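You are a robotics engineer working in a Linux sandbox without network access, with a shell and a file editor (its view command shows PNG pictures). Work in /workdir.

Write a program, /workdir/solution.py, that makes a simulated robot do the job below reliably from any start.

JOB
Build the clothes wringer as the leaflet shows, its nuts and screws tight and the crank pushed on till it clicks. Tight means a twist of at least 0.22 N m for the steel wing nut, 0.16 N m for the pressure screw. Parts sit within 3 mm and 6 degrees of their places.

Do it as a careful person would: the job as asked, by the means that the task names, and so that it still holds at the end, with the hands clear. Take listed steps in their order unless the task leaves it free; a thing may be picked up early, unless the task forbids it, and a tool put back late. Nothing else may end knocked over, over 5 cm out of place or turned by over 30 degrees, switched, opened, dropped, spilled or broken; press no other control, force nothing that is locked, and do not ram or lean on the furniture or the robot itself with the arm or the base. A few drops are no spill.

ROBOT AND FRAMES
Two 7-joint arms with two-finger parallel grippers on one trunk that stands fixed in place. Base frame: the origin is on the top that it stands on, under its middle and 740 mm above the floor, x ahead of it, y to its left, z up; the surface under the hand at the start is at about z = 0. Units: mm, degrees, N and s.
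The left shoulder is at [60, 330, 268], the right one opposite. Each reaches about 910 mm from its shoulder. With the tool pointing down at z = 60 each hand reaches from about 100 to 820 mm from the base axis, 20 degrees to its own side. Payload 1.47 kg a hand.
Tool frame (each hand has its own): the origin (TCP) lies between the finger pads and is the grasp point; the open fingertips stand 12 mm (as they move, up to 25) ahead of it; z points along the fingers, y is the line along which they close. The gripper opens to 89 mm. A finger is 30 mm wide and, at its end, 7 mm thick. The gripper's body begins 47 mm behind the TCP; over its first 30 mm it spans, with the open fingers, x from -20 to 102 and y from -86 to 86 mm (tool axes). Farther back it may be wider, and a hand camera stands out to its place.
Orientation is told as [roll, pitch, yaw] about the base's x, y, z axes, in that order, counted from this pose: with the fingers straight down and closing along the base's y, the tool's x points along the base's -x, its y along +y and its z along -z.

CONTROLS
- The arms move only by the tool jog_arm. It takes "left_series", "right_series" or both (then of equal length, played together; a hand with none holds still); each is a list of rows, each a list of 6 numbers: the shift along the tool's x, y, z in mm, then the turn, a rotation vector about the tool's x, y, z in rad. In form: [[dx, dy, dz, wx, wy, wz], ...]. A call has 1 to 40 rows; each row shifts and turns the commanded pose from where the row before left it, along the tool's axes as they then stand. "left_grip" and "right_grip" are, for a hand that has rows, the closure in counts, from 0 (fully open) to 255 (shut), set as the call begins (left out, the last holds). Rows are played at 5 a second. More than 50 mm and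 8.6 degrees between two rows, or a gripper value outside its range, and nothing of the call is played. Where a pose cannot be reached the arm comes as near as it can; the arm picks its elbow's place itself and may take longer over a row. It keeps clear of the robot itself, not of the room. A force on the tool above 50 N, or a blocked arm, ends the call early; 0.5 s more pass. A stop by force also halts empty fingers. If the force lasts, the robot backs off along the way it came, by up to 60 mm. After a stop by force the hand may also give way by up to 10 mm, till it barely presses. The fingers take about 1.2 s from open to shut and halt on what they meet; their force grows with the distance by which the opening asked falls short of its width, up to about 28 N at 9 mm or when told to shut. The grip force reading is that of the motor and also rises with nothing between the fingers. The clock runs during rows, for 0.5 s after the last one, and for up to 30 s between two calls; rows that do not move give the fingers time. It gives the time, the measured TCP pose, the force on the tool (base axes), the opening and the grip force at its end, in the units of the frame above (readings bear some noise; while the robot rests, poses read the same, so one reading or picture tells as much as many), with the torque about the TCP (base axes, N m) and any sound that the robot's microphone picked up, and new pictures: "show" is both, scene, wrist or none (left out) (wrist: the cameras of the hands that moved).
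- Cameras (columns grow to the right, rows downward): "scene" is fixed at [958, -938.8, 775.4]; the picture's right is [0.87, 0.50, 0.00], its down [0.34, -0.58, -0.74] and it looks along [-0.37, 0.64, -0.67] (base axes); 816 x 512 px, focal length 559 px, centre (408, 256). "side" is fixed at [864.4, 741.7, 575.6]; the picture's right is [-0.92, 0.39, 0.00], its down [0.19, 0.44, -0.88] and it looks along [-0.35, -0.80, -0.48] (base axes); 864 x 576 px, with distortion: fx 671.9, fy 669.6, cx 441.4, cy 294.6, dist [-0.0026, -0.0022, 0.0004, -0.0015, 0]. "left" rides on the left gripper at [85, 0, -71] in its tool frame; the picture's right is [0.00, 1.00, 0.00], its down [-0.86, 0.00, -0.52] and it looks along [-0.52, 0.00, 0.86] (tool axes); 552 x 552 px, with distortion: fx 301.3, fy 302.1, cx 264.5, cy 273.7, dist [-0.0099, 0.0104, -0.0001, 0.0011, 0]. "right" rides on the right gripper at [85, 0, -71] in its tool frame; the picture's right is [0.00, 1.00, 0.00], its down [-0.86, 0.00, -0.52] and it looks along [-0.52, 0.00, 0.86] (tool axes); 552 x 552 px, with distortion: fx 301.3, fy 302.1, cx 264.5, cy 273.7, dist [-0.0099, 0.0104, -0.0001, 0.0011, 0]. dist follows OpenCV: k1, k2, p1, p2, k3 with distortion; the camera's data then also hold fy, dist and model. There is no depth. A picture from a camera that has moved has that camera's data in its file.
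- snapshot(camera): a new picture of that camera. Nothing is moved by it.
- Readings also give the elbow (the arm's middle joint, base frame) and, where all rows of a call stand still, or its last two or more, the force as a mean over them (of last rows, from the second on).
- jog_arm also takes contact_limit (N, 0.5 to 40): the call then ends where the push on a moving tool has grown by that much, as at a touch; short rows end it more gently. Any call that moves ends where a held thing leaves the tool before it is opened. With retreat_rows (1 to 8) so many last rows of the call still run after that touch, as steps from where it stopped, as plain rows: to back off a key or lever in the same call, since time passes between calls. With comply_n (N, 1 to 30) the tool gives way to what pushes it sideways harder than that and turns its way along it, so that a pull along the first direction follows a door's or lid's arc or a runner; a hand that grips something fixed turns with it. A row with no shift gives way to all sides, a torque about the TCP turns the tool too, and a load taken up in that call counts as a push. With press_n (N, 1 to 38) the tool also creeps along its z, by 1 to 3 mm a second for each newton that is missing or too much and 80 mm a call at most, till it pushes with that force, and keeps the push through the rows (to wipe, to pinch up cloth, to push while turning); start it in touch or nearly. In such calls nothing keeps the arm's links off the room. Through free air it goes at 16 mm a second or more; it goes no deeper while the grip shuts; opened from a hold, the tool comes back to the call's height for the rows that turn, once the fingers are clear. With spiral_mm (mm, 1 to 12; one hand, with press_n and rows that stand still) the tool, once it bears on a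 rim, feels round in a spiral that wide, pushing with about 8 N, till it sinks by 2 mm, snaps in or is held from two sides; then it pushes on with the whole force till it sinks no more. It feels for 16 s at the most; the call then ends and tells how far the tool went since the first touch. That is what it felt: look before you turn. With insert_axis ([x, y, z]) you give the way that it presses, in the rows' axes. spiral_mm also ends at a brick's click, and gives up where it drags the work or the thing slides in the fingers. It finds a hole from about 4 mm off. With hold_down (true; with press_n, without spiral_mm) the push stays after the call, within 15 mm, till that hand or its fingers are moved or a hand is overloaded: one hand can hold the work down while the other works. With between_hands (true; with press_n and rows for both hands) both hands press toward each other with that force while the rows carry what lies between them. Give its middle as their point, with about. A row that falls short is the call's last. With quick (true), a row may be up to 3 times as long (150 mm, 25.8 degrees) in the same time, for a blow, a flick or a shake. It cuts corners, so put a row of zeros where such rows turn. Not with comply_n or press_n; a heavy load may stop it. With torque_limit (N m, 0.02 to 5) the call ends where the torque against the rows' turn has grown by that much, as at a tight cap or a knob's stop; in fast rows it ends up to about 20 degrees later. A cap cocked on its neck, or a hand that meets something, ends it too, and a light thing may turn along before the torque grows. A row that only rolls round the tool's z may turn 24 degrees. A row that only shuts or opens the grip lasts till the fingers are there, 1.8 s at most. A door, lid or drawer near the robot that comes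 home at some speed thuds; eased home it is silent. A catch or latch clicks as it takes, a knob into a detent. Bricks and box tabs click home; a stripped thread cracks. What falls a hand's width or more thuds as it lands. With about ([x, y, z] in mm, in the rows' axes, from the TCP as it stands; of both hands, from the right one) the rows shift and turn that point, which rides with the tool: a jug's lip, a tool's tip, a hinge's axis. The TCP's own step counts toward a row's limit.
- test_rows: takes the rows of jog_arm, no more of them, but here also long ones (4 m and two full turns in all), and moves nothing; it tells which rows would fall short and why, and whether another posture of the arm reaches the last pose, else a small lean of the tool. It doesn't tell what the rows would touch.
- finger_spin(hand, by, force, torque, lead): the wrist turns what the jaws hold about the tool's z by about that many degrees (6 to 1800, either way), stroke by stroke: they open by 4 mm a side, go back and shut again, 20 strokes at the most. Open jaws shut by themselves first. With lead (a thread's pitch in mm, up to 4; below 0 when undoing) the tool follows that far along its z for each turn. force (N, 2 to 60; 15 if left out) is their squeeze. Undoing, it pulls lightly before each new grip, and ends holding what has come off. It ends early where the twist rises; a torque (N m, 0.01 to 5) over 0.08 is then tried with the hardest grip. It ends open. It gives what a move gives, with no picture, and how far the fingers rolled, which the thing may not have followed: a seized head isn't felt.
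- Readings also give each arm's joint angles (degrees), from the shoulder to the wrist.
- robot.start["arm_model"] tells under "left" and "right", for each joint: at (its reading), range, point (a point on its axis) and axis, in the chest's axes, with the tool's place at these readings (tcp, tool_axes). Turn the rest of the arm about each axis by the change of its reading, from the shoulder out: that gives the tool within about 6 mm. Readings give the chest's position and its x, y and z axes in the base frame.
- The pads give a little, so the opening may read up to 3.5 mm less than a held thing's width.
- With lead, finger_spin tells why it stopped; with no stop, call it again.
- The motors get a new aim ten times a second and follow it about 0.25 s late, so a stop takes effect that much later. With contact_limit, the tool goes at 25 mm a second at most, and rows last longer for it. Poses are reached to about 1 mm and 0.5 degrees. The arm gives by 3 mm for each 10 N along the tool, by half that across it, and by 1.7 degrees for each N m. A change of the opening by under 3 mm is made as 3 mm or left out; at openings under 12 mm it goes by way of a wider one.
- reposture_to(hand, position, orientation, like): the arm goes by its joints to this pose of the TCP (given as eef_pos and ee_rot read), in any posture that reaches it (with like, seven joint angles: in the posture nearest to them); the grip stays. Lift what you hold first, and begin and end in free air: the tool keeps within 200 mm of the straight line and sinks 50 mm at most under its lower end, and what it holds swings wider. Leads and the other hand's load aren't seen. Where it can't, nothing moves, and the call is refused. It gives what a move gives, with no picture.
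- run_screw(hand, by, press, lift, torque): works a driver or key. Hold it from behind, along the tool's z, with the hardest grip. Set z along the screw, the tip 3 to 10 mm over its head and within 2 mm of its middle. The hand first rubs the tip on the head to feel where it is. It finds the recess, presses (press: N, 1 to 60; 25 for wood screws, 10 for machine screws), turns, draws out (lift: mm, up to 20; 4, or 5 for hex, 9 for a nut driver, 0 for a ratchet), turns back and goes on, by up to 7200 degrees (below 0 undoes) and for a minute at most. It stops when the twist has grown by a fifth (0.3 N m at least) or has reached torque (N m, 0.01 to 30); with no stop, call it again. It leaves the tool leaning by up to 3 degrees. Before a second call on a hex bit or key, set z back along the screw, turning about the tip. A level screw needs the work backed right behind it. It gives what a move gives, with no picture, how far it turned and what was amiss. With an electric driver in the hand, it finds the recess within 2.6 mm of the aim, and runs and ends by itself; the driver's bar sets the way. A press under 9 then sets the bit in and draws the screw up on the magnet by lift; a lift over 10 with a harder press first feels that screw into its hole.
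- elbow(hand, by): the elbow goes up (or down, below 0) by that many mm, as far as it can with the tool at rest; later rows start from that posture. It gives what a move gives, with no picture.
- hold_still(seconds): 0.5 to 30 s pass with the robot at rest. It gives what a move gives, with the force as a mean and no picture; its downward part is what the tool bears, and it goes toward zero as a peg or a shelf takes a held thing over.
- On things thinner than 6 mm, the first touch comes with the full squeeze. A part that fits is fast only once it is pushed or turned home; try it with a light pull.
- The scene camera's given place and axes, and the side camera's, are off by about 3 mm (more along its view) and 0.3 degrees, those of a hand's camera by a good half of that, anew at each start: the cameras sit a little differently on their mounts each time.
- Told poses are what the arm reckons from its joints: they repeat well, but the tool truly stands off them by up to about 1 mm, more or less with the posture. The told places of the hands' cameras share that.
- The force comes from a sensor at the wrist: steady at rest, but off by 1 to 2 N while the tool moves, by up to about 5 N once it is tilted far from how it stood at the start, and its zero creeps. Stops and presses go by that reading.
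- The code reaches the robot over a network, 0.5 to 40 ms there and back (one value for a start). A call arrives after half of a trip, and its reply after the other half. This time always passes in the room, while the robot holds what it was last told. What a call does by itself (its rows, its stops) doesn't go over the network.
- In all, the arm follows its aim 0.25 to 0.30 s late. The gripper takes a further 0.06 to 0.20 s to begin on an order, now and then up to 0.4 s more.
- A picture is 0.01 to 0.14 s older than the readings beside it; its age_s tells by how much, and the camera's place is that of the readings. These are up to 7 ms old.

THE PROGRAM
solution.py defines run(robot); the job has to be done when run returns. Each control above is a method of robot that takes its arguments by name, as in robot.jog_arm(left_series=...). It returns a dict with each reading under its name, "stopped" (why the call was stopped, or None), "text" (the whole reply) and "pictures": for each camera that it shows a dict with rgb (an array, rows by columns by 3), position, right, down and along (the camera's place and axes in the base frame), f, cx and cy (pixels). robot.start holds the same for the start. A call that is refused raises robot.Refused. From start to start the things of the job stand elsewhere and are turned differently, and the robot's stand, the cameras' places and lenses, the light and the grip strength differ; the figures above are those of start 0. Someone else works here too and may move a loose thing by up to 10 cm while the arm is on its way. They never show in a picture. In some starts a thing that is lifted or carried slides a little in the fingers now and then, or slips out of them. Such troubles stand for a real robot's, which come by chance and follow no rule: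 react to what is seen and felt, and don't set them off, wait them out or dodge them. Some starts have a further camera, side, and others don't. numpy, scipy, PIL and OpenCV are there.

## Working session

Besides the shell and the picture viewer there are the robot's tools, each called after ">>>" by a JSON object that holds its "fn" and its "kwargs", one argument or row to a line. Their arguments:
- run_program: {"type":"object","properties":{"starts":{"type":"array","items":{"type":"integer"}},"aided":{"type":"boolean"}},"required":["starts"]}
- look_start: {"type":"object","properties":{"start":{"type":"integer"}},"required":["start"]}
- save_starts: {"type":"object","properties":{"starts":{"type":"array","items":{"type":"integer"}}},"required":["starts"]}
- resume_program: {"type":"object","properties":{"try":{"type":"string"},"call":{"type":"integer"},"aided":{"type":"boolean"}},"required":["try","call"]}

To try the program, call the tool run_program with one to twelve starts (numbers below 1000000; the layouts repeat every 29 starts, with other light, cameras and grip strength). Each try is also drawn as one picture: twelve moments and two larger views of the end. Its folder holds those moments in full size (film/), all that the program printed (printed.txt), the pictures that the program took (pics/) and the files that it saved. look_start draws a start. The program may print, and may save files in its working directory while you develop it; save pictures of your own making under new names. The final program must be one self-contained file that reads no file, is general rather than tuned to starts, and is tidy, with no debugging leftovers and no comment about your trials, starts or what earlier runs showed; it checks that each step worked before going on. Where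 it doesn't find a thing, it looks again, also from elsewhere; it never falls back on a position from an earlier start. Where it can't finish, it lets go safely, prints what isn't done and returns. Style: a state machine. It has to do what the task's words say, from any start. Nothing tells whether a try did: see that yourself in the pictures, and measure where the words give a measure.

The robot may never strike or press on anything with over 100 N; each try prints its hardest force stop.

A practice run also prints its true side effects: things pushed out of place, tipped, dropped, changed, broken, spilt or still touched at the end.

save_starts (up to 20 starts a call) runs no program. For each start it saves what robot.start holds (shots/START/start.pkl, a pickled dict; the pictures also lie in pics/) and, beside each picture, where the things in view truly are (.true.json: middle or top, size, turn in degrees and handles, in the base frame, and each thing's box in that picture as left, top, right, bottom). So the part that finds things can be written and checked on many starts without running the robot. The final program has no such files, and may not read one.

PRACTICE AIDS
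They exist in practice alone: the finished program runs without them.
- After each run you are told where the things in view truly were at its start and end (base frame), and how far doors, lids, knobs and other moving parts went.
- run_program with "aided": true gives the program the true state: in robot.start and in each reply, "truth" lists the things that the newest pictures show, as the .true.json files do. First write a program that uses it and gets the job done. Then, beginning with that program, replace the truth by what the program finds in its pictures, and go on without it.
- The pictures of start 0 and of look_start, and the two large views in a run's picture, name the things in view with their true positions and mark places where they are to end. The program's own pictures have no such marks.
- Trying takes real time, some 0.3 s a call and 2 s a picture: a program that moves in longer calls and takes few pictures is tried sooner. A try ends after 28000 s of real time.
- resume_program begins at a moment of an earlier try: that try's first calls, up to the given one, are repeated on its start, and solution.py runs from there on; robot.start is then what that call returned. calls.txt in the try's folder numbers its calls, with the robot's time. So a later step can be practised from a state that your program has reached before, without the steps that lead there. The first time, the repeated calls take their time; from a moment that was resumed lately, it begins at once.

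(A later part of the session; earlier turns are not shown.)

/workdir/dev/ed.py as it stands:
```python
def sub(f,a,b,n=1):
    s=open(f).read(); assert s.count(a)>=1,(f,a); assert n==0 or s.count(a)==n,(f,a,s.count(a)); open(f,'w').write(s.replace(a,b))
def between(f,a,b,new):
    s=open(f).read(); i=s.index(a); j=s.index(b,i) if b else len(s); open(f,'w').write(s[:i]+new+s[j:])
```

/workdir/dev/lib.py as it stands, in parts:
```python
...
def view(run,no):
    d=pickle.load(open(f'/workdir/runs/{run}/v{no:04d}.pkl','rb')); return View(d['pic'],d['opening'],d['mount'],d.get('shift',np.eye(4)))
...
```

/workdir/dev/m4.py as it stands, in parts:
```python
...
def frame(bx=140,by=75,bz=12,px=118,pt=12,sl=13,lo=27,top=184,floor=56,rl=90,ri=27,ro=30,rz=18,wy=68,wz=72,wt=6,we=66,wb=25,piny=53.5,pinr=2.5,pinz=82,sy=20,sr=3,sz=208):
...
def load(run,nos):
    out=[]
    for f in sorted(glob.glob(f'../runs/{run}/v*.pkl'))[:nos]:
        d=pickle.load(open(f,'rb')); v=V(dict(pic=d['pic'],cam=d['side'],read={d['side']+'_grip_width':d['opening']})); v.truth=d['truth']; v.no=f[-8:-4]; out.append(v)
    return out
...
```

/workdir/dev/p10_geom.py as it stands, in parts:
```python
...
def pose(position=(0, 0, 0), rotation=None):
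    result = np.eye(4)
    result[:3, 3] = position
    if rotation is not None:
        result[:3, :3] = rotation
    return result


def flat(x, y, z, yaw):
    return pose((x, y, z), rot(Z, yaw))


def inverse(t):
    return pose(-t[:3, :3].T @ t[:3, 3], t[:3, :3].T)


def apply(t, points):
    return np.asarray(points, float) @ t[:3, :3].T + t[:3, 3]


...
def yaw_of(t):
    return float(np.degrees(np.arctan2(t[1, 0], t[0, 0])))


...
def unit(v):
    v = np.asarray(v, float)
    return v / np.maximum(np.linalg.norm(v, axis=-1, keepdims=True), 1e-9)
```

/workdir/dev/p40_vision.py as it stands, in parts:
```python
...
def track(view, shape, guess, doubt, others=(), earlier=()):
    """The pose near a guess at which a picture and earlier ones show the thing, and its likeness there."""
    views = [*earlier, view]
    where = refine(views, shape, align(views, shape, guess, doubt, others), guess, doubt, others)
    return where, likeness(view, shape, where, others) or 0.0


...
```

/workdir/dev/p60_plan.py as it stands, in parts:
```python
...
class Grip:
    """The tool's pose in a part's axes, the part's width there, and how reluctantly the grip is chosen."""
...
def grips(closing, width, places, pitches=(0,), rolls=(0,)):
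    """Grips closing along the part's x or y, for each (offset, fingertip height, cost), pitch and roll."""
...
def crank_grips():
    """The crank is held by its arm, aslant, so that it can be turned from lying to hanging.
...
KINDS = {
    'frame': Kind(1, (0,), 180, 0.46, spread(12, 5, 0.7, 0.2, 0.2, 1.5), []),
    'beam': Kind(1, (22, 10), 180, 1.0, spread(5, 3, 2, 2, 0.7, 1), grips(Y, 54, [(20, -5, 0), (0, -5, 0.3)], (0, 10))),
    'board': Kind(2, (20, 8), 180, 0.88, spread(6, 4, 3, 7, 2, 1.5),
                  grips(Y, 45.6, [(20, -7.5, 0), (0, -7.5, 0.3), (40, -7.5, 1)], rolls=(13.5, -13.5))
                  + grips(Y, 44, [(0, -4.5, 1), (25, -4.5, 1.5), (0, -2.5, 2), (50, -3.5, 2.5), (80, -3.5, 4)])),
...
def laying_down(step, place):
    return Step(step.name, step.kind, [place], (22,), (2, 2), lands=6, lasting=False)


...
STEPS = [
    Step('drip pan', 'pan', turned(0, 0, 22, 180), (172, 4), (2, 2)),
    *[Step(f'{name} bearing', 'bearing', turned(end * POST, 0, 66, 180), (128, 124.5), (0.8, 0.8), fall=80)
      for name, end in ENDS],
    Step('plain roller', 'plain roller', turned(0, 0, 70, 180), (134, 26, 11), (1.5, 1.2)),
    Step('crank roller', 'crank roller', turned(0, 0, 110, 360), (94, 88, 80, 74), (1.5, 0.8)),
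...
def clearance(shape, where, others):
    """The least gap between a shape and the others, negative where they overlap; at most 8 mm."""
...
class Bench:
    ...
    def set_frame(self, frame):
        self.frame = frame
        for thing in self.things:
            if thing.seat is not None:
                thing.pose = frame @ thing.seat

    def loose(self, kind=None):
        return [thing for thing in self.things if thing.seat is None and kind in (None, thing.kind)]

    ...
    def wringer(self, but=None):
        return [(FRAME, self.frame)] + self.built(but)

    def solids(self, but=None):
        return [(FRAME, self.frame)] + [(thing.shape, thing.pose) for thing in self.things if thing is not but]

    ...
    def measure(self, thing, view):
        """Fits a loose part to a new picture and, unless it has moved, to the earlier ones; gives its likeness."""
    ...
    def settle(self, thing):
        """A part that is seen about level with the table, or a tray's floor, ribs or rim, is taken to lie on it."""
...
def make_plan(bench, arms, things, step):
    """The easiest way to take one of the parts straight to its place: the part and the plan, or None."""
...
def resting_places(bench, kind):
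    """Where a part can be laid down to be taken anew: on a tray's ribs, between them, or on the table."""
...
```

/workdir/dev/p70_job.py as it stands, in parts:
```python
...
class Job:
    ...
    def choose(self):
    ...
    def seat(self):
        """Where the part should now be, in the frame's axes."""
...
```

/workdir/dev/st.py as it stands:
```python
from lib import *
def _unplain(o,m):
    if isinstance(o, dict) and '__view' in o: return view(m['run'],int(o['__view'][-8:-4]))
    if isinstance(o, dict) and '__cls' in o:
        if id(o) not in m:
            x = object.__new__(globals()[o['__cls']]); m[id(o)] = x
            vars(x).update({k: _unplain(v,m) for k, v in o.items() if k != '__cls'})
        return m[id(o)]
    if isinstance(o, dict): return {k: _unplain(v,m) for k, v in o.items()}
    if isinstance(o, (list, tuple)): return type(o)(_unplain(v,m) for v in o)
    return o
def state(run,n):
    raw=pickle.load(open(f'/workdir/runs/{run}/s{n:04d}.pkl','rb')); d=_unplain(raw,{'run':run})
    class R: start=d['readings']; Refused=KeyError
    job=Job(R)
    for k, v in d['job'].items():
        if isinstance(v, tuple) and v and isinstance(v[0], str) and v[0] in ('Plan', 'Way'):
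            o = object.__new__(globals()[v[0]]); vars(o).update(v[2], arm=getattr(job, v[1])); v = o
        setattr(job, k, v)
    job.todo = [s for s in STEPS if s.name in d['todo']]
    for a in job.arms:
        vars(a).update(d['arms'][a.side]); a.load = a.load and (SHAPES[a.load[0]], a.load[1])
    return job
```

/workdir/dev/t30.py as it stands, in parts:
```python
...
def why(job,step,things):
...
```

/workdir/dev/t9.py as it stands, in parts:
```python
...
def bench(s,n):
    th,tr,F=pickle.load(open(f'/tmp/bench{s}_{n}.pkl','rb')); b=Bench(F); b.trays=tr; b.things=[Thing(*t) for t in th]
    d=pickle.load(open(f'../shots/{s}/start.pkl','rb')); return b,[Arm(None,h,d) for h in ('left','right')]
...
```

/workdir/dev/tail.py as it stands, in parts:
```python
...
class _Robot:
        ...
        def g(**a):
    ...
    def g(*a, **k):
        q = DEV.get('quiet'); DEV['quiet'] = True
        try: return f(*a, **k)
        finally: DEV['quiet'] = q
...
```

```bash
cd /workdir/dev; cat > t42.py <<'EOF'
from st import *
import sys,re
NM={'beam':'top beam','bar':'pressure bar','board':'feed board','pan':'drip pan'}
base={k:KINDS[k].doubt.copy() for k in NM}
for r in sorted(glob.glob('/workdir/runs/016_start*'))[int(sys.argv[1])::2]:
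    r=os.path.basename(r)
    for f in sorted(glob.glob(f'/workdir/runs/{r}/s*.pkl')):
        raw=pickle.load(open(f,'rb'))
        if raw['state']!='approach': continue
        n=int(f[-8:-4]); j=state(r,n)
        if j.thing.kind not in ('beam','bar','board') or len(j.thing.views)!=1: continue
        vs=[int(g[-8:-4]) for g in sorted(glob.glob(f'/workdir/runs/{r}/v*.pkl')) if n<int(g[-8:-4])<n+9][:2]
        ds=[pickle.load(open(f'/workdir/runs/{r}/v{v:04d}.pkl','rb')) for v in vs]
        if len(ds)<2 or any(d['state'][0]!='approach' for d in ds): continue
        tr=[t for d in ds for t in d['truth'] or [] if t['name']==NM[j.thing.kind]]
        if not tr: continue
        t=min(tr,key=lambda t:np.linalg.norm(np.array(t['centre'])-j.thing.pose[:3,3]))
        out=f"{r[4:]:8} {j.thing.kind:6} z{t['centre'][2]} tilt{t['tilt']}"
        p0,v0=j.thing.pose,j.thing.views
        for pd in (None,2.0):
            k=j.thing.kind; KINDS[k].doubt=base[k].copy()
            if pd: KINDS[k].doubt[4]=np.radians(pd)
            th=j.thing; th.pose,th.views=p0,v0
            th.pose=track(v0[0],th.shape,flat(*p0[:2,3],KINDS[k].rests[0],yaw_of(p0)),KINDS[k].doubt,j.bench.wringer())[0]; j.bench.settle(th)
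            out+=' |'
            for v in [None]+vs:
                l=j.bench.measure(th,view(r,v)) if v else 0
                out+=f" dz{th.pose[2,3]-t['centre'][2]:.1f} p{np.degrees(th.pose[2,0]):.1f} r{np.degrees(th.pose[2,1]):.1f} l{l:.2f};"
        print(out,flush=True)
EOF
(python t42.py 0 > /tmp/a0.txt 2>&1 & python t42.py 1 > /tmp/a1.txt 2>&1; wait); cat /tmp/a0.txt /tmp/a1.txt
```

```text
start0   beam   z22.0 tilt0 | dz0.1 p-0.0 r0.0 l0.00; dz0.2 p-0.2 r0.0 l1.04; dz0.3 p-0.1 r0.0 l0.95; | dz0.1 p-0.0 r0.0 l0.00; dz0.2 p-0.2 r0.0 l1.04; dz0.3 p-0.1 r0.0 l0.96;
start0   board  z22.0 tilt0 | dz0.0 p0.0 r0.0 l0.00; dz1.2 p1.0 r2.9 l1.17; dz0.1 p-0.1 r0.0 l0.92; | dz0.0 p0.0 r0.0 l0.00; dz1.2 p1.0 r2.9 l1.17; dz0.1 p-0.1 r0.0 l0.92;
start0   board  z21.0 tilt2 | dz1.0 p-0.0 r-0.0 l0.00; dz1.1 p-0.2 r0.0 l1.16; dz1.4 p-0.2 r0.1 l1.08; | dz1.0 p-0.0 r-0.0 l0.00; dz1.1 p-0.2 r0.0 l1.16; dz1.4 p-0.2 r0.1 l1.08;
start0   board  z10.0 tilt0 | dz2.1 p0.8 r0.9 l0.00; dz-0.3 p-0.5 r0.0 l1.18; dz-0.4 p-0.5 r0.2 l1.14; | dz2.1 p0.8 r0.9 l0.00; dz-0.3 p-0.5 r0.0 l1.18; dz-0.4 p-0.5 r0.2 l1.14;
start0   board  z10.0 tilt0 | dz1.7 p0.5 r0.9 l0.00; dz0.1 p-0.3 r0.9 l1.17; dz0.5 p-0.1 r0.2 l1.17; | dz1.7 p0.5 r0.9 l0.00; dz0.1 p-0.3 r0.9 l1.17; dz0.5 p-0.1 r0.2 l1.17;
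start0   board  z10.0 tilt0 | dz1.8 p0.6 r1.2 l0.00; dz0.1 p-0.4 r0.7 l1.17; dz0.3 p-0.2 r0.3 l1.16; | dz1.8 p0.6 r1.2 l0.00; dz0.1 p-0.4 r0.7 l1.17; dz0.3 p-0.2 r0.3 l1.16;
start0   board  z10.0 tilt0 | dz3.8 p0.1 r-1.4 l0.00; dz-0.1 p-0.4 r0.2 l1.16; dz-0.0 p-0.5 r0.3 l1.14; | dz3.8 p0.1 r-1.4 l0.00; dz-0.1 p-0.4 r0.2 l1.16; dz-0.0 p-0.5 r0.3 l1.14;
start14  bar    z20.0 tilt0 | dz-0.0 p0.0 r-0.0 l0.00; dz-0.0 p0.1 r-0.0 l0.98; dz-0.0 p0.0 r-0.0 l1.11; | dz-0.0 p0.0 r-0.0 l0.00; dz-0.0 p0.0 r-0.0 l1.05; dz0.0 p-0.0 r-0.0 l1.12;
start14  beam   z21.0 tilt4 | dz3.0 p-0.0 r0.0 l0.00; dz1.8 p-3.2 r0.3 l1.04; dz0.9 p-3.7 r-0.3 l0.95; | dz2.5 p-2.6 r0.2 l0.00; dz1.7 p-3.3 r0.4 l1.03; dz0.8 p-3.6 r-0.1 l0.95;
start14  board  z20.0 tilt21 | dz0.4 p-2.6 r20.3 l0.00; dz0.4 p-2.8 r20.6 l0.95; dz0.7 p-3.0 r21.0 l0.91; | dz0.4 p-2.6 r20.3 l0.00; dz0.4 p-2.8 r20.6 l0.95; dz0.7 p-3.0 r21.0 l0.91;
start14  board  z22.0 tilt2 | dz0.0 p-0.0 r0.0 l0.00; dz0.0 p-0.1 r-0.0 l1.16; dz0.0 p-0.1 r0.0 l1.01; | dz0.0 p-0.0 r0.0 l0.00; dz0.0 p-0.1 r-0.0 l1.16; dz0.0 p-0.1 r0.0 l1.01;
start14  board  z22.0 tilt2 | dz0.0 p0.0 r0.0 l0.00; dz0.0 p-0.1 r0.1 l1.16; dz0.1 p-0.2 r0.2 l1.03; | dz0.0 p0.0 r0.0 l0.00; dz0.0 p-0.1 r0.1 l1.16; dz0.1 p-0.2 r0.2 l1.03;
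start23  bar    z20.0 tilt0 | dz-0.0 p-0.0 r-0.0 l0.00; dz0.1 p-0.1 r-0.0 l1.06; dz0.1 p-0.1 r-0.0 l1.12; | dz-0.0 p-0.0 r-0.0 l0.00; dz0.1 p-0.1 r-0.0 l1.06; dz0.1 p-0.1 r-0.0 l1.12;
start23  beam   z20.0 tilt4 | dz4.0 p-0.1 r0.0 l0.00; dz3.3 p-3.3 r-0.0 l1.02; dz2.8 p-3.6 r-0.8 l0.88; | dz3.8 p-3.3 r0.3 l0.00; dz3.0 p-3.5 r0.0 l1.03; dz2.8 p-3.6 r-0.7 l0.88;
start23  board  z20.0 tilt0 | dz0.1 p1.3 r7.6 l0.00; dz0.1 p0.1 r0.0 l0.96; dz0.2 p0.1 r0.1 l0.94; | dz0.1 p1.3 r7.6 l0.00; dz0.1 p0.1 r0.0 l0.96; dz0.2 p0.1 r0.1 l0.94;
start23  board  z20.0 tilt0 | dz0.0 p0.0 r0.0 l0.00; dz2.8 p0.8 r5.6 l1.09; dz0.3 p-0.2 r0.1 l1.03; | dz0.0 p0.0 r0.0 l0.00; dz2.8 p0.8 r5.6 l1.09; dz0.3 p-0.2 r0.1 l1.03;
start23  board  z20.0 tilt0 | dz2.0 p0.0 r0.0 l0.00; dz2.0 p-0.1 r-0.0 l1.04; dz2.0 p-0.0 r-0.0 l0.91; | dz2.0 p0.0 r0.0 l0.00; dz2.0 p-0.1 r-0.0 l1.04; dz2.0 p-0.0 r-0.0 l0.91;
start23  board  z20.0 tilt0 | dz0.1 p0.0 r-0.0 l0.00; dz0.2 p0.1 r0.0 l0.94; dz0.3 p0.2 r0.0 l0.92; | dz0.1 p0.0 r-0.0 l0.00; dz0.2 p0.1 r0.0 l0.94; dz0.3 p0.2 r0.0 l0.92;
start23  board  z20.0 tilt0 | dz2.0 p0.0 r0.0 l0.00; dz2.0 p0.0 r0.0 l1.05; dz2.0 p-0.0 r0.0 l1.00; | dz2.0 p0.0 r0.0 l0.00; dz2.0 p0.0 r0.0 l1.05; dz2.0 p-0.0 r0.0 l1.00;
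start23  board  z20.0 tilt0 | dz3.0 p-1.0 r7.0 l0.00; dz2.0 p-0.0 r0.0 l1.04; dz2.1 p-0.1 r0.0 l0.95; | dz3.0 p-1.0 r7.0 l0.00; dz2.0 p-0.0 r0.0 l1.04; dz2.1 p-0.1 r0.0 l0.95;
start23  board  z21.0 tilt2 | dz1.0 p0.0 r0.0 l0.00; dz1.1 p-0.0 r0.0 l1.03; dz1.2 p0.0 r0.1 l1.02; | dz1.0 p0.0 r0.0 l0.00; dz1.1 p-0.0 r0.0 l1.03; dz1.2 p0.0 r0.1 l1.02;
start23  board  z20.0 tilt0 | dz2.1 p0.0 r0.0 l0.00; dz2.0 p-0.0 r-0.0 l1.02; dz1.9 p0.0 r-0.0 l0.93; | dz2.1 p0.0 r0.0 l0.00; dz2.0 p-0.0 r-0.0 l1.02; dz1.9 p0.0 r-0.0 l0.93;
start23  board  z20.0 tilt0 | dz2.1 p0.0 r-0.0 l0.00; dz2.1 p0.0 r-0.0 l1.00; dz2.0 p-0.0 r-0.0 l0.88; | dz2.1 p0.0 r-0.0 l0.00; dz2.1 p0.0 r-0.0 l1.00; dz2.0 p-0.0 r-0.0 l0.88;
start23  board  z20.0 tilt0 | dz4.1 p-0.8 r-1.0 l0.00; dz0.2 p0.1 r0.0 l0.89; dz0.3 p0.4 r0.1 l0.98; | dz4.1 p-0.8 r-1.0 l0.00; dz0.2 p0.1 r0.0 l0.89; dz0.3 p0.4 r0.1 l0.98;
start23  board  z20.0 tilt0 | dz2.1 p0.0 r0.0 l0.00; dz2.0 p0.0 r0.0 l1.01; dz2.0 p0.0 r0.0 l0.93; | dz2.1 p0.0 r0.0 l0.00; dz2.0 p0.0 r0.0 l1.01; dz2.0 p0.0 r0.0 l0.93;
start3   board  z20.0 tilt0 | dz0.0 p-0.0 r-0.0 l0.00; dz-0.0 p-0.0 r0.0 l1.01; dz-0.0 p-0.2 r-0.0 l0.98; | dz0.0 p-0.0 r-0.0 l0.00; dz-0.0 p-0.0 r0.0 l1.01; dz-0.0 p-0.2 r-0.0 l0.98;
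start3   board  z20.0 tilt0 | dz1.1 p-0.6 r-8.2 l0.00; dz0.8 p-0.7 r-3.4 l1.02; dz0.1 p-0.2 r-0.0 l1.02; | dz1.1 p-0.6 r-8.2 l0.00; dz0.8 p-0.7 r-3.4 l1.02; dz0.1 p-0.2 r-0.0 l1.02;
start3   board  z20.0 tilt0 | dz0.0 p0.0 r-0.0 l0.00; dz0.1 p0.1 r-0.0 l1.06; dz0.2 p0.0 r-0.1 l1.08; | dz0.0 p0.0 r-0.0 l0.00; dz0.1 p0.1 r-0.0 l1.06; dz0.2 p0.0 r-0.1 l1.08;
start3   board  z20.0 tilt0 | dz0.0 p-0.0 r-0.0 l0.00; dz0.1 p0.0 r0.0 l1.08; dz0.1 p0.0 r-0.0 l0.90; | dz0.0 p-0.0 r-0.0 l0.00; dz0.1 p0.0 r0.0 l1.08; dz0.1 p0.0 r-0.0 l0.90;
start3   board  z20.0 tilt0 | dz0.0 p-0.0 r0.0 l0.00; dz0.1 p-0.1 r-0.0 l1.07; dz0.1 p-0.1 r-0.0 l0.96; | dz0.0 p-0.0 r0.0 l0.00; dz0.1 p-0.1 r-0.0 l1.07; dz0.1 p-0.1 r-0.0 l0.96;
start3   board  z20.0 tilt0 | dz0.0 p-0.0 r0.0 l0.00; dz0.1 p-0.0 r-0.0 l1.05; dz0.1 p-0.0 r-0.0 l0.95; | dz0.0 p-0.0 r0.0 l0.00; dz0.1 p-0.0 r-0.0 l1.05; dz0.1 p-0.0 r-0.0 l0.95;
start5   bar    z20.0 tilt0 | dz-0.0 p0.0 r-0.0 l0.00; dz-0.0 p0.0 r-0.0 l0.99; dz-0.1 p0.1 r-0.0 l1.03; | dz-0.0 p0.0 r-0.0 l0.00; dz-0.1 p1.3 r-2.6 l1.00; dz-0.1 p0.1 r-0.0 l1.02;
start5   beam   z22.0 tilt0 | dz0.1 p-0.0 r0.0 l0.00; dz0.0 p0.0 r0.0 l1.03; dz0.1 p0.1 r0.0 l0.97; | dz0.1 p-0.0 r0.0 l0.00; dz0.0 p0.0 r0.0 l1.03; dz0.1 p0.1 r0.0 l0.97;
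start5   board  z21.0 tilt15 | dz-0.3 p-3.3 r-15.1 l0.00; dz0.2 p-4.5 r-11.9 l1.02; dz0.8 p-4.1 r-7.6 l0.91; | dz-0.3 p-3.3 r-15.1 l0.00; dz0.2 p-4.5 r-11.9 l1.02; dz0.8 p-4.1 r-7.6 l0.91;
start5   board  z22.0 tilt0 | dz-0.0 p-0.0 r0.0 l0.00; dz0.0 p-0.2 r-0.0 l1.12; dz-0.1 p-0.1 r-0.1 l0.98; | dz-0.0 p-0.0 r0.0 l0.00; dz0.0 p-0.2 r-0.0 l1.12; dz-0.1 p-0.1 r-0.1 l0.98;
start5   board  z20.0 tilt0 | dz1.9 p0.8 r7.8 l0.00; dz0.2 p-0.1 r0.0 l1.12; dz0.3 p-0.1 r0.0 l1.10; | dz1.9 p0.8 r7.8 l0.00; dz0.2 p-0.1 r0.0 l1.12; dz0.3 p-0.1 r0.0 l1.10;
start5   board  z20.0 tilt0 | dz1.9 p-1.1 r7.9 l0.00; dz1.9 p0.7 r8.4 l0.94; dz0.3 p-0.2 r0.0 l0.94; | dz1.9 p-1.1 r7.9 l0.00; dz1.9 p0.7 r8.4 l0.94; dz0.3 p-0.2 r0.0 l0.94;
start5   board  z20.0 tilt0 | dz0.1 p0.0 r0.0 l0.00; dz2.5 p0.5 r8.3 l1.03; dz0.3 p-0.3 r-0.0 l0.97; | dz0.1 p0.0 r0.0 l0.00; dz2.5 p0.5 r8.3 l1.03; dz0.3 p-0.3 r-0.0 l0.97;
start5   board  z6.0 tilt0 | dz5.3 p-2.8 r2.3 l0.00; dz0.1 p-0.1 r0.0 l1.11; dz0.2 p-0.3 r0.0 l1.09; | dz5.3 p-2.8 r2.3 l0.00; dz0.1 p-0.1 r0.0 l1.11; dz0.2 p-0.3 r0.0 l1.09;
start5   board  z6.0 tilt0 | dz4.0 p0.0 r0.0 l0.00; dz2.4 p0.9 r-0.4 l1.14; dz2.1 p0.8 r0.3 l1.09; | dz4.0 p0.0 r0.0 l0.00; dz2.4 p0.9 r-0.4 l1.14; dz2.1 p0.8 r0.3 l1.09;
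start5   board  z6.0 tilt0 | dz4.0 p0.0 r0.0 l0.00; dz4.0 p-0.0 r0.0 l1.12; dz1.9 p0.7 r0.9 l1.00; | dz4.0 p0.0 r0.0 l0.00; dz4.0 p-0.0 r0.0 l1.12; dz1.9 p0.7 r0.9 l1.00;
start5   board  z6.0 tilt0 | dz4.0 p0.0 r0.0 l0.00; dz3.9 p-0.0 r0.0 l1.13; dz0.3 p-0.2 r-0.0 l1.11; | dz4.0 p0.0 r0.0 l0.00; dz3.9 p-0.0 r0.0 l1.13; dz0.3 p-0.2 r-0.0 l1.11;
start5   board  z6.0 tilt0 | dz4.0 p0.0 r0.0 l0.00; dz3.9 p0.1 r0.0 l1.15; dz3.0 p1.1 r0.9 l1.06; | dz4.0 p0.0 r0.0 l0.00; dz3.9 p0.1 r0.0 l1.15; dz3.0 p1.1 r0.9 l1.06;
start5   board  z6.0 tilt0 | dz4.0 p0.0 r0.0 l0.00; dz4.0 p-0.0 r0.0 l1.12; dz0.3 p-0.1 r0.0 l1.07; | dz4.0 p0.0 r0.0 l0.00; dz4.0 p-0.0 r0.0 l1.12; dz0.3 p-0.1 r0.0 l1.07;
start5   board  z6.0 tilt0 | dz4.0 p0.0 r0.0 l0.00; dz3.9 p0.1 r0.0 l1.13; dz0.3 p-0.2 r0.0 l1.11; | dz4.0 p0.0 r0.0 l0.00; dz3.9 p0.1 r0.0 l1.13; dz0.3 p-0.2 r0.0 l1.11;
start1   bar    z20.0 tilt0 | dz-0.0 p0.0 r-0.0 l0.00; dz0.0 p-0.1 r-0.0 l1.07; dz0.1 p-0.1 r-0.0 l1.07; | dz-0.0 p0.0 r-0.0 l0.00; dz0.0 p-0.1 r-0.0 l1.07; dz0.1 p-0.1 r-0.0 l1.07;
start1   beam   z22.0 tilt0 | dz0.1 p-0.0 r0.0 l0.00; dz0.2 p-0.0 r0.0 l1.03; dz0.3 p-0.0 r0.0 l0.96; | dz0.1 p-0.0 r0.0 l0.00; dz0.2 p-0.0 r0.0 l1.03; dz0.3 p-0.0 r0.0 l0.96;
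start2   bar    z20.0 tilt0 | dz-0.0 p0.0 r-0.0 l0.00; dz0.1 p-0.0 r0.0 l1.07; dz0.2 p0.0 r0.0 l1.09; | dz-0.0 p0.0 r-0.0 l0.00; dz0.1 p-0.0 r0.0 l1.07; dz0.2 p-0.0 r0.0 l1.09;
start2   beam   z22.0 tilt0 | dz0.1 p-0.0 r0.0 l0.00; dz0.1 p-0.1 r0.0 l1.04; dz0.2 p-0.1 r0.0 l0.96; | dz0.1 p-0.0 r0.0 l0.00; dz0.1 p-0.1 r0.0 l1.04; dz0.2 p-0.1 r0.0 l0.96;
start26  bar    z20.0 tilt0 | dz-0.0 p0.0 r-0.0 l0.00; dz-0.0 p0.1 r-0.0 l1.08; dz-0.1 p0.0 r-0.0 l1.09; | dz-0.0 p0.0 r-0.0 l0.00; dz-0.0 p0.1 r-0.0 l1.08; dz-0.1 p0.0 r-0.0 l1.09;
start26  beam   z22.0 tilt0 | dz-0.0 p0.0 r0.0 l0.00; dz0.1 p-0.0 r0.0 l1.05; dz0.2 p0.0 r-0.0 l1.00; | dz-0.0 p0.0 r0.0 l0.00; dz0.1 p-0.0 r0.0 l1.05; dz0.2 p0.0 r-0.0 l1.00;
start26  board  z22.0 tilt0 | dz0.0 p0.0 r0.0 l0.00; dz2.2 p-0.9 r-0.9 l1.07; dz0.1 p-0.1 r-0.0 l0.98; | dz0.0 p0.0 r0.0 l0.00; dz2.2 p-0.9 r-0.9 l1.07; dz0.1 p-0.1 r-0.0 l0.98;
start26  board  z17.0 tilt24 | dz0.5 p1.1 r-23.3 l0.00; dz0.3 p1.4 r-23.4 l1.06; dz0.6 p1.2 r-24.0 l0.95; | dz0.5 p1.1 r-23.3 l0.00; dz0.3 p1.4 r-23.4 l1.06; dz0.6 p1.2 r-24.0 l0.95;
start26  board  z20.0 tilt0 | dz-0.0 p0.0 r0.0 l0.00; dz-0.2 p0.1 r0.0 l1.14; dz-0.4 p0.2 r-0.0 l1.13; | dz-0.0 p0.0 r0.0 l0.00; dz-0.2 p0.1 r0.0 l1.14; dz-0.4 p0.2 r-0.0 l1.13;
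start26  board  z20.0 tilt0 | dz-0.2 p-0.0 r8.9 l0.00; dz0.5 p-0.8 r1.3 l1.17; dz1.7 p0.1 r-0.0 l1.14; | dz-0.2 p-0.0 r8.9 l0.00; dz0.5 p-0.8 r1.3 l1.17; dz1.7 p0.1 r-0.0 l1.14;
start4   bar    z20.0 tilt0 | dz0.0 p-0.0 r0.0 l0.00; dz-0.1 p-0.1 r0.0 l1.06; dz-0.0 p-0.0 r0.0 l1.00; | dz-0.0 p-0.0 r0.0 l0.00; dz-0.1 p-0.1 r0.0 l1.06; dz-0.0 p-0.0 r0.0 l1.01;
start4   beam   z22.0 tilt0 | dz0.1 p0.0 r-0.0 l0.00; dz0.2 p0.2 r-0.0 l1.02; dz0.3 p0.3 r-0.0 l0.97; | dz0.1 p0.0 r-0.0 l0.00; dz0.2 p0.2 r-0.0 l1.03; dz0.3 p0.3 r-0.0 l0.96;
start4   board  z20.0 tilt0 | dz0.0 p0.0 r-0.0 l0.00; dz2.8 p-1.1 r-3.2 l1.10; dz0.3 p0.1 r-0.0 l0.97; | dz0.0 p0.0 r-0.0 l0.00; dz2.8 p-1.1 r-3.2 l1.10; dz0.3 p0.1 r-0.0 l0.97;
start4   board  z20.0 tilt0 | dz0.0 p-0.0 r-0.0 l0.00; dz2.6 p0.8 r1.3 l1.09; dz0.4 p-0.2 r-0.0 l1.14; | dz0.0 p-0.0 r-0.0 l0.00; dz2.6 p0.8 r1.3 l1.09; dz0.4 p-0.2 r-0.0 l1.14;
start4   board  z19.0 tilt4 | dz1.7 p-2.7 r3.3 l0.00; dz0.4 p-3.6 r-2.9 l1.14; dz-0.6 p-3.4 r3.6 l1.12; | dz1.7 p-2.7 r3.3 l0.00; dz0.4 p-3.6 r-2.9 l1.14; dz-0.6 p-3.4 r3.6 l1.12;
start4   board  z19.0 tilt4 | dz1.7 p-3.3 r2.2 l0.00; dz0.2 p-3.7 r-4.2 l1.15; dz1.9 p-4.2 r-0.6 l1.15; | dz1.7 p-3.3 r2.2 l0.00; dz0.2 p-3.7 r-4.2 l1.15; dz1.9 p-4.2 r-0.6 l1.15;
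start7   bar    z20.0 tilt0 | dz-0.0 p0.0 r-0.0 l0.00; dz-0.1 p0.0 r-0.0 l1.08; dz-0.3 p0.0 r-0.0 l1.13; | dz-0.0 p0.0 r-0.0 l0.00; dz-0.1 p0.0 r-0.0 l1.08; dz-0.3 p0.0 r-0.0 l1.13;
start7   beam   z22.0 tilt0 | dz0.0 p0.0 r0.0 l0.00; dz0.0 p0.0 r0.0 l1.04; dz0.0 p0.0 r-0.0 l0.96; | dz0.0 p0.0 r0.0 l0.00; dz0.0 p0.0 r0.0 l1.04; dz0.0 p0.0 r-0.0 l0.96;
start7   board  z20.0 tilt0 | dz0.0 p0.0 r-0.0 l0.00; dz0.0 p-0.0 r-0.0 l1.07; dz0.1 p-0.0 r-0.1 l1.01; | dz0.0 p0.0 r-0.0 l0.00; dz0.0 p-0.0 r-0.0 l1.07; dz0.1 p-0.0 r-0.1 l1.01;
start9   bar    z20.0 tilt0 | dz0.0 p0.0 r-0.0 l0.00; dz0.0 p0.0 r-0.0 l1.05; dz0.2 p-0.1 r-0.0 l1.09; | dz0.0 p0.0 r-0.0 l0.00; dz0.0 p0.0 r-0.0 l1.05; dz0.2 p-0.1 r-0.0 l1.09;
start9   beam   z22.0 tilt0 | dz0.1 p0.0 r0.0 l0.00; dz0.2 p-0.2 r0.0 l1.05; dz0.5 p-0.3 r0.0 l0.98; | dz0.1 p0.0 r0.0 l0.00; dz0.2 p-0.2 r0.0 l1.05; dz0.5 p-0.3 r0.0 l0.98;
start9   board  z20.0 tilt0 | dz0.0 p-0.0 r0.0 l0.00; dz2.0 p1.1 r4.9 l1.09; dz2.8 p1.1 r-2.4 l0.97; | dz0.0 p-0.0 r0.0 l0.00; dz2.0 p1.1 r4.9 l1.09; dz2.8 p1.1 r-2.4 l0.97;
start9   board  z20.0 tilt0 | dz2.0 p-0.0 r0.0 l0.00; dz1.9 p0.1 r-0.0 l1.13; dz1.6 p0.2 r-0.0 l1.10; | dz2.0 p-0.0 r0.0 l0.00; dz1.9 p0.1 r-0.0 l1.13; dz1.6 p0.2 r-0.0 l1.10;
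start9   board  z20.0 tilt3 | dz2.0 p-0.0 r0.0 l0.00; dz1.8 p0.8 r7.2 l1.07; dz2.0 p0.3 r0.0 l0.94; | dz2.0 p-0.0 r0.0 l0.00; dz1.8 p0.8 r7.2 l1.07; dz2.0 p0.3 r0.0 l0.94;
start9   board  z20.0 tilt0 | dz0.0 p-0.0 r-0.0 l0.00; dz0.1 p-0.1 r-0.0 l1.09; dz0.3 p-0.2 r-0.0 l1.06; | dz0.0 p-0.0 r-0.0 l0.00; dz0.1 p-0.1 r-0.0 l1.09; dz0.3 p-0.2 r-0.0 l1.06;
```

```bash
cd /workdir/dev; cat > t43.py <<'EOF'
from t30 import *
r='016_start26'
ss=sorted(int(g[-8:-4]) for g in glob.glob(f'/workdir/runs/{r}/s*.pkl')); j=state(r,ss[4]); b=j.bench; b.failed=[]
b.set_frame(flat(*b.frame[:2,3],0,yaw_of(b.frame)))
for t in b.things: b.settle(t)
j.todo=list(STEPS); j.setbacks=0
while len(j.todo)>1:
    j.choose(); st,th,p=j.step,j.thing,j.plan
    if st.lasting:
        j.site=b.frame; th.pose=b.frame@p.goal; j.clicked=True; th.seat=j.seat(); b.set_frame(b.frame); j.todo.pop(0)
    else: th.pose=b.frame@p.goal
th=b.loose('crank')[0]
print(apply(inverse(b.frame),th.pose[:3,3]))
for place in resting_places(b,'crank')[:2]:
    det=laying_down(STEPS[-1],inverse(b.frame)@place)
    print('place',place[:3,3],clearance(th.shape,place,b.solids(th)))
why(j,det,[th])
for place in resting_places(b,'crank'):
    now,th.pose=th.pose,place
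    print(place[:3,3].round(),round(yaw_of(place)),round(clearance(th.shape,place,b.solids(th)),1),bool(make_plan(b,j.arms,[th],STEPS[-1])),end=' ')
    th.pose=now
    print(bool(make_plan(b,j.arms,[th],laying_down(STEPS[-1],inverse(b.frame)@place))))
EOF
python t43.py
```

```text
[  42.36 -132.1    15.  ]
place [ 548.73 -527.27   15.  ] 8.0
place [ 488.93 -534.06   15.  ] 8.0
crank [ 603.99 -160.78   15.  ] yaw 0 tilt 0 frame [ 470.39 -198.17    0.  ] 88
  left [ 0.   19.59 22.24] reach False wind 317 str 1.14 open None cl tray 3.9 cl [('board', -2.9)] fr 8.0 minz 7.9 goals []
  left [ 0.   19.59 22.24] reach False wind 137 str 1.14 open None cl tray 3.9 cl [('board', -2.9)] fr 8.0 minz 7.9 goals []
  left [ 0.   18.72 22.1 ] reach False wind 319 str 1.18 open None cl tray 3.9 cl [('board', -2.6)] fr 8.0 minz 7.9 goals []
  left [ 0.   18.72 22.1 ] reach False wind 139 str 1.18 open None cl tray 3.9 cl [('board', -2.6)] fr 8.0 minz 7.9 goals []
  left [ 0.   18.45 21.51] reach False wind 320 str 1.22 open None cl tray 3.9 cl [('board', -2.3)] fr 8.0 minz 7.9 goals []
  left [ 0.   18.45 21.51] reach False wind 140 str 1.22 open None cl tray -1.2 cl [('board', -2.3)] fr 8.0 minz 1.2 goals []
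  left [ 0.   18.45 20.49] reach False wind 321 str 1.26 open None cl tray 3.9 cl [('board', -2.0)] fr 8.0 minz 7.9 goals []
  left [ 0.   18.45 20.49] reach False wind 141 str 1.26 open None cl tray -0.1 cl [('board', -2.0)] fr 8.0 minz -14.6 goals []
  left [36.   70.3  18.92] reach False wind 36 str 0.99 open None cl tray 0.8 cl [] fr 8.0 minz 9.2 goals []
  left [36.   70.3  18.92] reach False wind 216 str 0.99 open None cl tray 0.8 cl [] fr 8.0 minz 9.2 goals []
  left [-24.     0.    18.94] reach False wind 43 str 0.98 open None cl tray -1.7 cl [('crank roller', -15.2)] fr 8.0 minz 9.2 goals []
  left [-24.     0.    18.94] reach False wind 223 str 0.98 open None cl tray -1.7 cl [] fr 8.0 minz 9.2 goals []
  left [ 0.   36.   18.81] reach False wind 310 str 0.98 open None cl tray 4.9 cl [('board', -4.2)] fr 8.0 minz 8.9 goals []
  left [ 0.   36.   18.81] reach False wind 130 str 0.98 open None cl tray 4.9 cl [('board', -4.2)] fr 8.0 minz 8.9 goals []
  right [ 0.   19.59 22.24] reach True wind 263 str 0.74 open None cl tray 3.9 cl [('board', -2.9)] fr 8.0 minz 7.9 goals []
  right [ 0.   19.59 22.24] reach True wind 83 str 0.74 open None cl tray 3.9 cl [('board', -2.9)] fr 8.0 minz 7.9 goals []
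  right [ 0.   18.72 22.1 ] reach True wind 266 str 0.75 open None cl tray 3.9 cl [('board', -2.6)] fr 8.0 minz 7.9 goals []
  right [ 0.   18.72 22.1 ] reach True wind 86 str 0.75 open None cl tray 3.9 cl [('board', -2.6)] fr 8.0 minz 7.9 goals []
  right [ 0.   18.45 21.51] reach True wind 269 str 0.76 open None cl tray 3.9 cl [('board', -2.3)] fr 8.0 minz 7.9 goals []
  right [ 0.   18.45 21.51] reach True wind 89 str 0.76 open None cl tray -1.2 cl [('board', -2.3)] fr 8.0 minz 1.2 goals []
  right [ 0.   18.45 20.49] reach True wind 271 str 0.78 open None cl tray 3.9 cl [('board', -2.0)] fr 8.0 minz 7.9 goals []
  right [ 0.   18.45 20.49] reach True wind 91 str 0.78 open None cl tray -0.1 cl [('board', -2.0)] fr 8.0 minz -14.6 goals []
  right [36.   70.3  18.92] reach True wind 337 str 0.85 open None cl tray 0.8 cl [] fr 8.0 minz 9.2 goals [0]
  right [36.   70.3  18.92] reach True wind 157 str 0.85 open None cl tray 0.8 cl [] fr 8.0 minz 9.2 goals [0]
  right [-24.     0.    18.94] reach True wind 342 str 0.73 open None cl tray -1.7 cl [('crank roller', -15.2)] fr 8.0 minz 9.2 goals [0]
  right [-24.     0.    18.94] reach True wind 162 str 0.73 open None cl tray -1.7 cl [] fr 8.0 minz 9.2 goals [0]
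  right [ 0.   36.   18.81] reach True wind 249 str 0.78 open None cl tray 4.9 cl [('board', -4.2)] fr 8.0 minz 8.9 goals [0]
  right [ 0.   36.   18.81] reach True wind 69 str 0.78 open None cl tray 4.9 cl [('board', -4.2)] fr 8.0 minz 8.9 goals [0]
[ 549. -527.   15.] 175 8.0 True False
[ 489. -534.   15.] -95 8.0 False False
[ 496. -594.   15.] -5 8.0 True False
[ 556. -587.   15.] 85 8.0 True False
[ 555. -450.   15.] 175 8.0 True False
[ 495. -456.   15.] -95 8.0 False False
[ 502. -516.   15.] -5 8.0 True False
[ 562. -509.   15.] 85 8.0 True False
[511. 118.  15.] 4 8.0 True False
[569. 134.  15.] 94 8.0 True False
[554. 192.  15.] -176 8.0 True False
[496. 177.  15.] -86 8.0 True False
[516.  41.  15.] 4 8.0 False False
[574.  56.  15.] 94 8.0 True False
[559. 114.  15.] -176 8.0 True False
[501.  99.  15.] -86 8.0 True False
```

```bash
cd /workdir; ls shots | head -40 | tr '\n' ' '; cat > dev/t44.py <<'EOF'
from lib import *
import json
out=[]
for d in sorted(glob.glob('/workdir/shots/*'),key=lambda s:int(s.split('/')[-1])):
    T={}
    for f in glob.glob(d+'/**/*.true.json',recursive=True):
        j=json.load(open(f)); 
        for t in (j if isinstance(j,list) else j.get('things',j.get('truth'))): T[(t['name'],tuple(t['centre']))]=t
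    fr=[t for t in T.values() if t['name']=='wringer frame'][0]
    F=flat(*fr['centre'][:2],0,fr['yaw']%180)
    sp=[np.array(t['centre']) for t in T.values() if t['name']=='coil spring']
    sc=[np.array(t['centre']) for t in T.values() if t['name']=='pressure screw']
    if len(sp)<2: print(d,'few'); continue
    sp.sort(key=lambda p:p[0]); ax=unit((sp[1]-sp[0])*(1,1,0)); mid=(sp[0]+sp[1])/2; ay=np.cross(Z,ax)
    arm=mid+ax*(604-628.8)+ay*(206.7-160.8+34)
    print(d.split('/')[-1],fr['centre'][:2],round(fr['yaw']%180),'springs apart',round(np.linalg.norm(sp[1]-sp[0])),'tray yaw',round(np.degrees(np.arctan2(ax[1],ax[0]))),'arm in frame',apply(inverse(F),arm)[:2].round())
EOF
cd dev; python t44.py
```

```text
0 1 10 11 12 13 14 15 16 17 18 19 2 20 21 22 23 24 25 26 27 28 29 3 4 5 6 7 8 9 0 [462.0, -173.0] 94 springs apart 60 tray yaw -2 arm in frame [  75. -156.]
1 [446.0, -176.0] 87 springs apart 60 tray yaw 2 arm in frame [  99. -155.]
2 [447.0, -210.0] 91 springs apart 60 tray yaw 3 arm in frame [  83. -150.]
3 [453.0, -207.0] 89 springs apart 60 tray yaw 4 arm in frame [  95. -149.]
4 [466.0, -228.0] 91 springs apart 60 tray yaw 0 arm in frame [  97. -141.]
5 [450.0, -200.0] 88 springs apart 60 tray yaw 0 arm in frame [  77. -153.]
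6 [450.0, -214.0] 81 springs apart 60 tray yaw -4 arm in frame [ 113. -157.]
7 [455.0, -113.0] 92 springs apart 60 tray yaw 3 arm in frame [  78. -148.]
8 [441.0, -11.0] 87 springs apart 60 tray yaw 1 arm in frame [  90. -165.]
9 [444.0, -219.0] 90 springs apart 60 tray yaw 0 arm in frame [  91. -161.]
10 [444.0, -209.0] 88 springs apart 60 tray yaw 0 arm in frame [  86. -158.]
11 [452.0, -205.0] 82 springs apart 59 tray yaw 2 arm in frame [  89. -160.]
12 [442.0, -217.0] 93 springs apart 59 tray yaw 2 arm in frame [  73. -180.]
13 [452.0, -219.0] 92 springs apart 60 tray yaw 0 arm in frame [  85. -156.]
14 [467.0, -199.0] 92 springs apart 60 tray yaw 3 arm in frame [  72. -150.]
15 [458.0, -202.0] 98 springs apart 60 tray yaw -1 arm in frame [  55. -168.]
16 [467.0, -212.0] 92 springs apart 60 tray yaw 5 arm in frame [  71. -144.]
17 [445.0, -213.0] 94 springs apart 60 tray yaw 0 arm in frame [  74. -166.]
18 [462.0, -197.0] 93 springs apart 60 tray yaw -2 arm in frame [  65. -148.]
19 [451.0, -224.0] 90 springs apart 60 tray yaw -5 arm in frame [ 102. -170.]
20 [441.0, -224.0] 94 springs apart 60 tray yaw -2 arm in frame [  83. -182.]
21 [446.0, -211.0] 86 springs apart 60 tray yaw 0 arm in frame [  94. -153.]
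22 [454.0, -201.0] 83 springs apart 60 tray yaw 0 arm in frame [  96. -140.]
23 [441.0, -157.0] 89 springs apart 60 tray yaw -1 arm in frame [  81. -175.]
24 [442.0, -161.0] 96 springs apart 60 tray yaw -1 arm in frame [  72. -186.]
25 [456.0, -201.0] 93 springs apart 60 tray yaw -4 arm in frame [  72. -160.]
26 [472.0, -199.0] 88 springs apart 60 tray yaw 0 arm in frame [  76. -131.]
27 [462.0, -220.0] 90 springs apart 60 tray yaw -2 arm in frame [  83. -143.]
28 [448.0, -216.0] 89 springs apart 60 tray yaw 3 arm in frame [  82. -170.]
29 [462.0, -173.0] 94 springs apart 60 tray yaw -2 arm in frame [  75. -156.]
```

```bash
cd /workdir/dev; cat > e4.py <<'EOF'
from ed import *
between('p60_plan.py', 'def crank_grips():', '@dataclass\nclass Kind', '''def crank_grips():
    """The crank is held by its arm, aslant, so that it can be turned from lying to hanging.

    Held from straight above, it can only be laid elsewhere.
    """
    aslant = [((0, along, 0), grip) for along, pitch in ((32, 30), (34, 38), (36, 45), (38, 52))
              for grip in grips(X, 10, [(0, -7, along / 30 - pitch / 12)], (pitch,)) if grip.pose[1, 2] > 0]
    straight = [((0, 40, 0), grip) for grip in grips(X, 10, [(0, -6, 2)], rolls=(9, -9))]
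    straight += [((36, 70.3, 0), grip) for grip in grips(Y, 22, [(0, -6, 3)])]
    return [Grip(pose(middle) @ grip.pose, grip.width, grip.cost) for middle, grip in aslant + straight]


''')
EOF
python e4.py; python t43.py | grep -v "^  left"
```

```text
[  42.36 -132.1    15.  ]
place [ 548.73 -527.27   15.  ] 8.0
place [ 488.93 -534.06   15.  ] 8.0
crank [ 603.99 -160.78   15.  ] yaw 0 tilt 0 frame [ 470.39 -198.17    0.  ] 88
  right [ 0.   19.59 22.24] reach True wind 263 str 0.74 open None cl tray 3.9 cl [('board', -2.9)] fr 8.0 minz 7.9 goals []
  right [ 0.   19.59 22.24] reach True wind 83 str 0.74 open None cl tray 3.9 cl [('board', -2.9)] fr 8.0 minz 7.9 goals []
  right [ 0.   18.72 22.1 ] reach True wind 266 str 0.75 open None cl tray 3.9 cl [('board', -2.6)] fr 8.0 minz 7.9 goals []
  right [ 0.   18.72 22.1 ] reach True wind 86 str 0.75 open None cl tray 3.9 cl [('board', -2.6)] fr 8.0 minz 7.9 goals []
  right [ 0.   18.45 21.51] reach True wind 269 str 0.76 open None cl tray 3.9 cl [('board', -2.3)] fr 8.0 minz 7.9 goals []
  right [ 0.   18.45 21.51] reach True wind 89 str 0.76 open None cl tray -1.2 cl [('board', -2.3)] fr 8.0 minz 1.2 goals []
  right [ 0.   18.45 20.49] reach True wind 271 str 0.78 open None cl tray 3.9 cl [('board', -2.0)] fr 8.0 minz 7.9 goals []
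  right [ 0.   18.45 20.49] reach True wind 91 str 0.78 open None cl tray -0.1 cl [('board', -2.0)] fr 8.0 minz -14.6 goals []
  right [ 2.94 40.   18.58] reach True wind 250 str 0.84 open 20.0 cl tray 2.6 cl [] fr 8.0 minz 6.6 goals [0]
  right [ 2.94 40.   18.58] reach True wind 70 str 0.84 open 20.0 cl tray 2.6 cl [] fr 8.0 minz 6.6 goals [0]
  right [-2.94 40.   18.58] reach True wind 247 str 0.72 open None cl tray 2.6 cl [('board', -6.0)] fr 3.8 minz 6.6 goals [0]
  right [-2.94 40.   18.58] reach True wind 67 str 0.72 open None cl tray 2.6 cl [('board', -6.0)] fr 3.8 minz 6.6 goals []
  right [36.   70.3  18.92] reach True wind 337 str 0.85 open None cl tray 0.8 cl [] fr 8.0 minz 9.2 goals [0]
  right [36.   70.3  18.92] reach True wind 157 str 0.85 open None cl tray 0.8 cl [] fr 8.0 minz 9.2 goals [0]
[ 549. -527.   15.] 175 8.0 True True
[ 489. -534.   15.] -95 8.0 False True
[ 496. -594.   15.] -5 8.0 True True
[ 556. -587.   15.] 85 8.0 True True
[ 555. -450.   15.] 175 8.0 True True
[ 495. -456.   15.] -95 8.0 False True
[ 502. -516.   15.] -5 8.0 True True
[ 562. -509.   15.] 85 8.0 True True
[511. 118.  15.] 4 8.0 True True
[569. 134.  15.] 94 8.0 True True
[554. 192.  15.] -176 8.0 True True
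[496. 177.  15.] -86 8.0 True True
[516.  41.  15.] 4 8.0 False True
[574.  56.  15.] 94 8.0 True True
[559. 114.  15.] -176 8.0 True True
[501.  99.  15.] -86 8.0 True True
```

```bash
cd /workdir/runs; for f in 0*/log.txt; do awk -v f=$f '/^\[/{s=$0} /left the tool/ && /#/{print f, substr(s,1,90), "::", substr($0,1,40)}' $f; done | cut -c1-170
```

```text
011_start8/log.txt [136 t=208 r=869] carry: top beam (53.9, array([ -1.8 ,  -1.  , -33.1 ,  -0.45,  -0.08,  - ::    #137 jog_arm stopped in row 1 (left h
012_start0/log.txt [56 t=124 r=437] carry: right bearing (33.2, array([-0.3 ,  0.4 , -1.2 , -0.05, -0.06,  0. ::    #57 jog_arm stopped in row 4 (right h
016_start0/log.txt [982 t=1810 r=9435] take: near feed board  ::    #984 jog_arm stopped in row 1 (left h
016_start14/log.txt [638 t=1302 r=7050] take: far feed board  ::    #640 jog_arm stopped in row 2 (right 
016_start2/log.txt [429 t=733 r=3779] recover: right wing nut  ::    #431 jog_arm stopped in row 3 (right 
016_start23/log.txt [59 t=139 r=557] carry: right bearing (33.2, array([ 0.2 , -0.2 , -0.9 ,  0.02,  0.01, -0. ::    #60 jog_arm stopped in row 5 (right h
016_start23/log.txt [905 t=1672 r=8859] take: near feed board  ::    #907 jog_arm stopped in row 1 (left h
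016_start23/log.txt [930 t=1723 r=8998] take: near feed board  ::    #932 jog_arm stopped in row 1 (right 
016_start23/log.txt [943 t=1745 r=9051] take: near feed board  ::    #945 jog_arm stopped in row 2 (left h
016_start23/log.txt [955 t=1768 r=9136] take: near feed board  ::    #957 jog_arm stopped in row 1 (left h
016_start23/log.txt [1001 t=1852 r=9424] take: far feed board  ::    #1003 jog_arm stopped in row 2 (right
016_start23/log.txt [1013 t=1870 r=9499] take: far feed board  ::    #1015 jog_arm stopped in row 2 (right
016_start26/log.txt [606 t=1254 r=6707] take: near feed board  ::    #608 jog_arm stopped in row 1 (right 
016_start26/log.txt [666 t=1352 r=7079] take: far feed board  ::    #668 jog_arm stopped in row 1 (right 
016_start3/log.txt [691 t=1415 r=7399] carry: far feed board (45.5, array([ 0.3 ,  1.4 , -1.2 , -0.2 ,  0.06, ::    #692 jog_arm stopped in row 4 (right 
016_start3/log.txt [714 t=1446 r=7501] take: far feed board  ::    #717 jog_arm stopped in row 4 (right 
016_start4/log.txt [622 t=1284 r=7134] carry: far feed board (44.0, array([ 0.  , -0.4 , -1.8 ,  0.06,  0.  , ::    #623 jog_arm stopped in row 17 (right
016_start4/log.txt [639 t=1316 r=7251] recover: far feed board  ::    #640 jog_arm stopped in row 1 (right 
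016_start5/log.txt [686 t=1385 r=7517] take: near feed board  ::    #688 jog_arm stopped in row 2 (left h
016_start7/log.txt [59 t=144 r=588] carry: right bearing (32.8, array([-0.4 ,  0.2 , -0.7 , -0.03, -0.05,  0. ::    #60 jog_arm stopped in row 7 (right h
016_start7/log.txt [320 t=608 r=2600] take: right wing nut  ::    #323 jog_arm stopped in row 4 (right 
016_start9/log.txt [760 t=1434 r=7922] take: near feed board  ::    #762 jog_arm stopped in row 1 (left h
```

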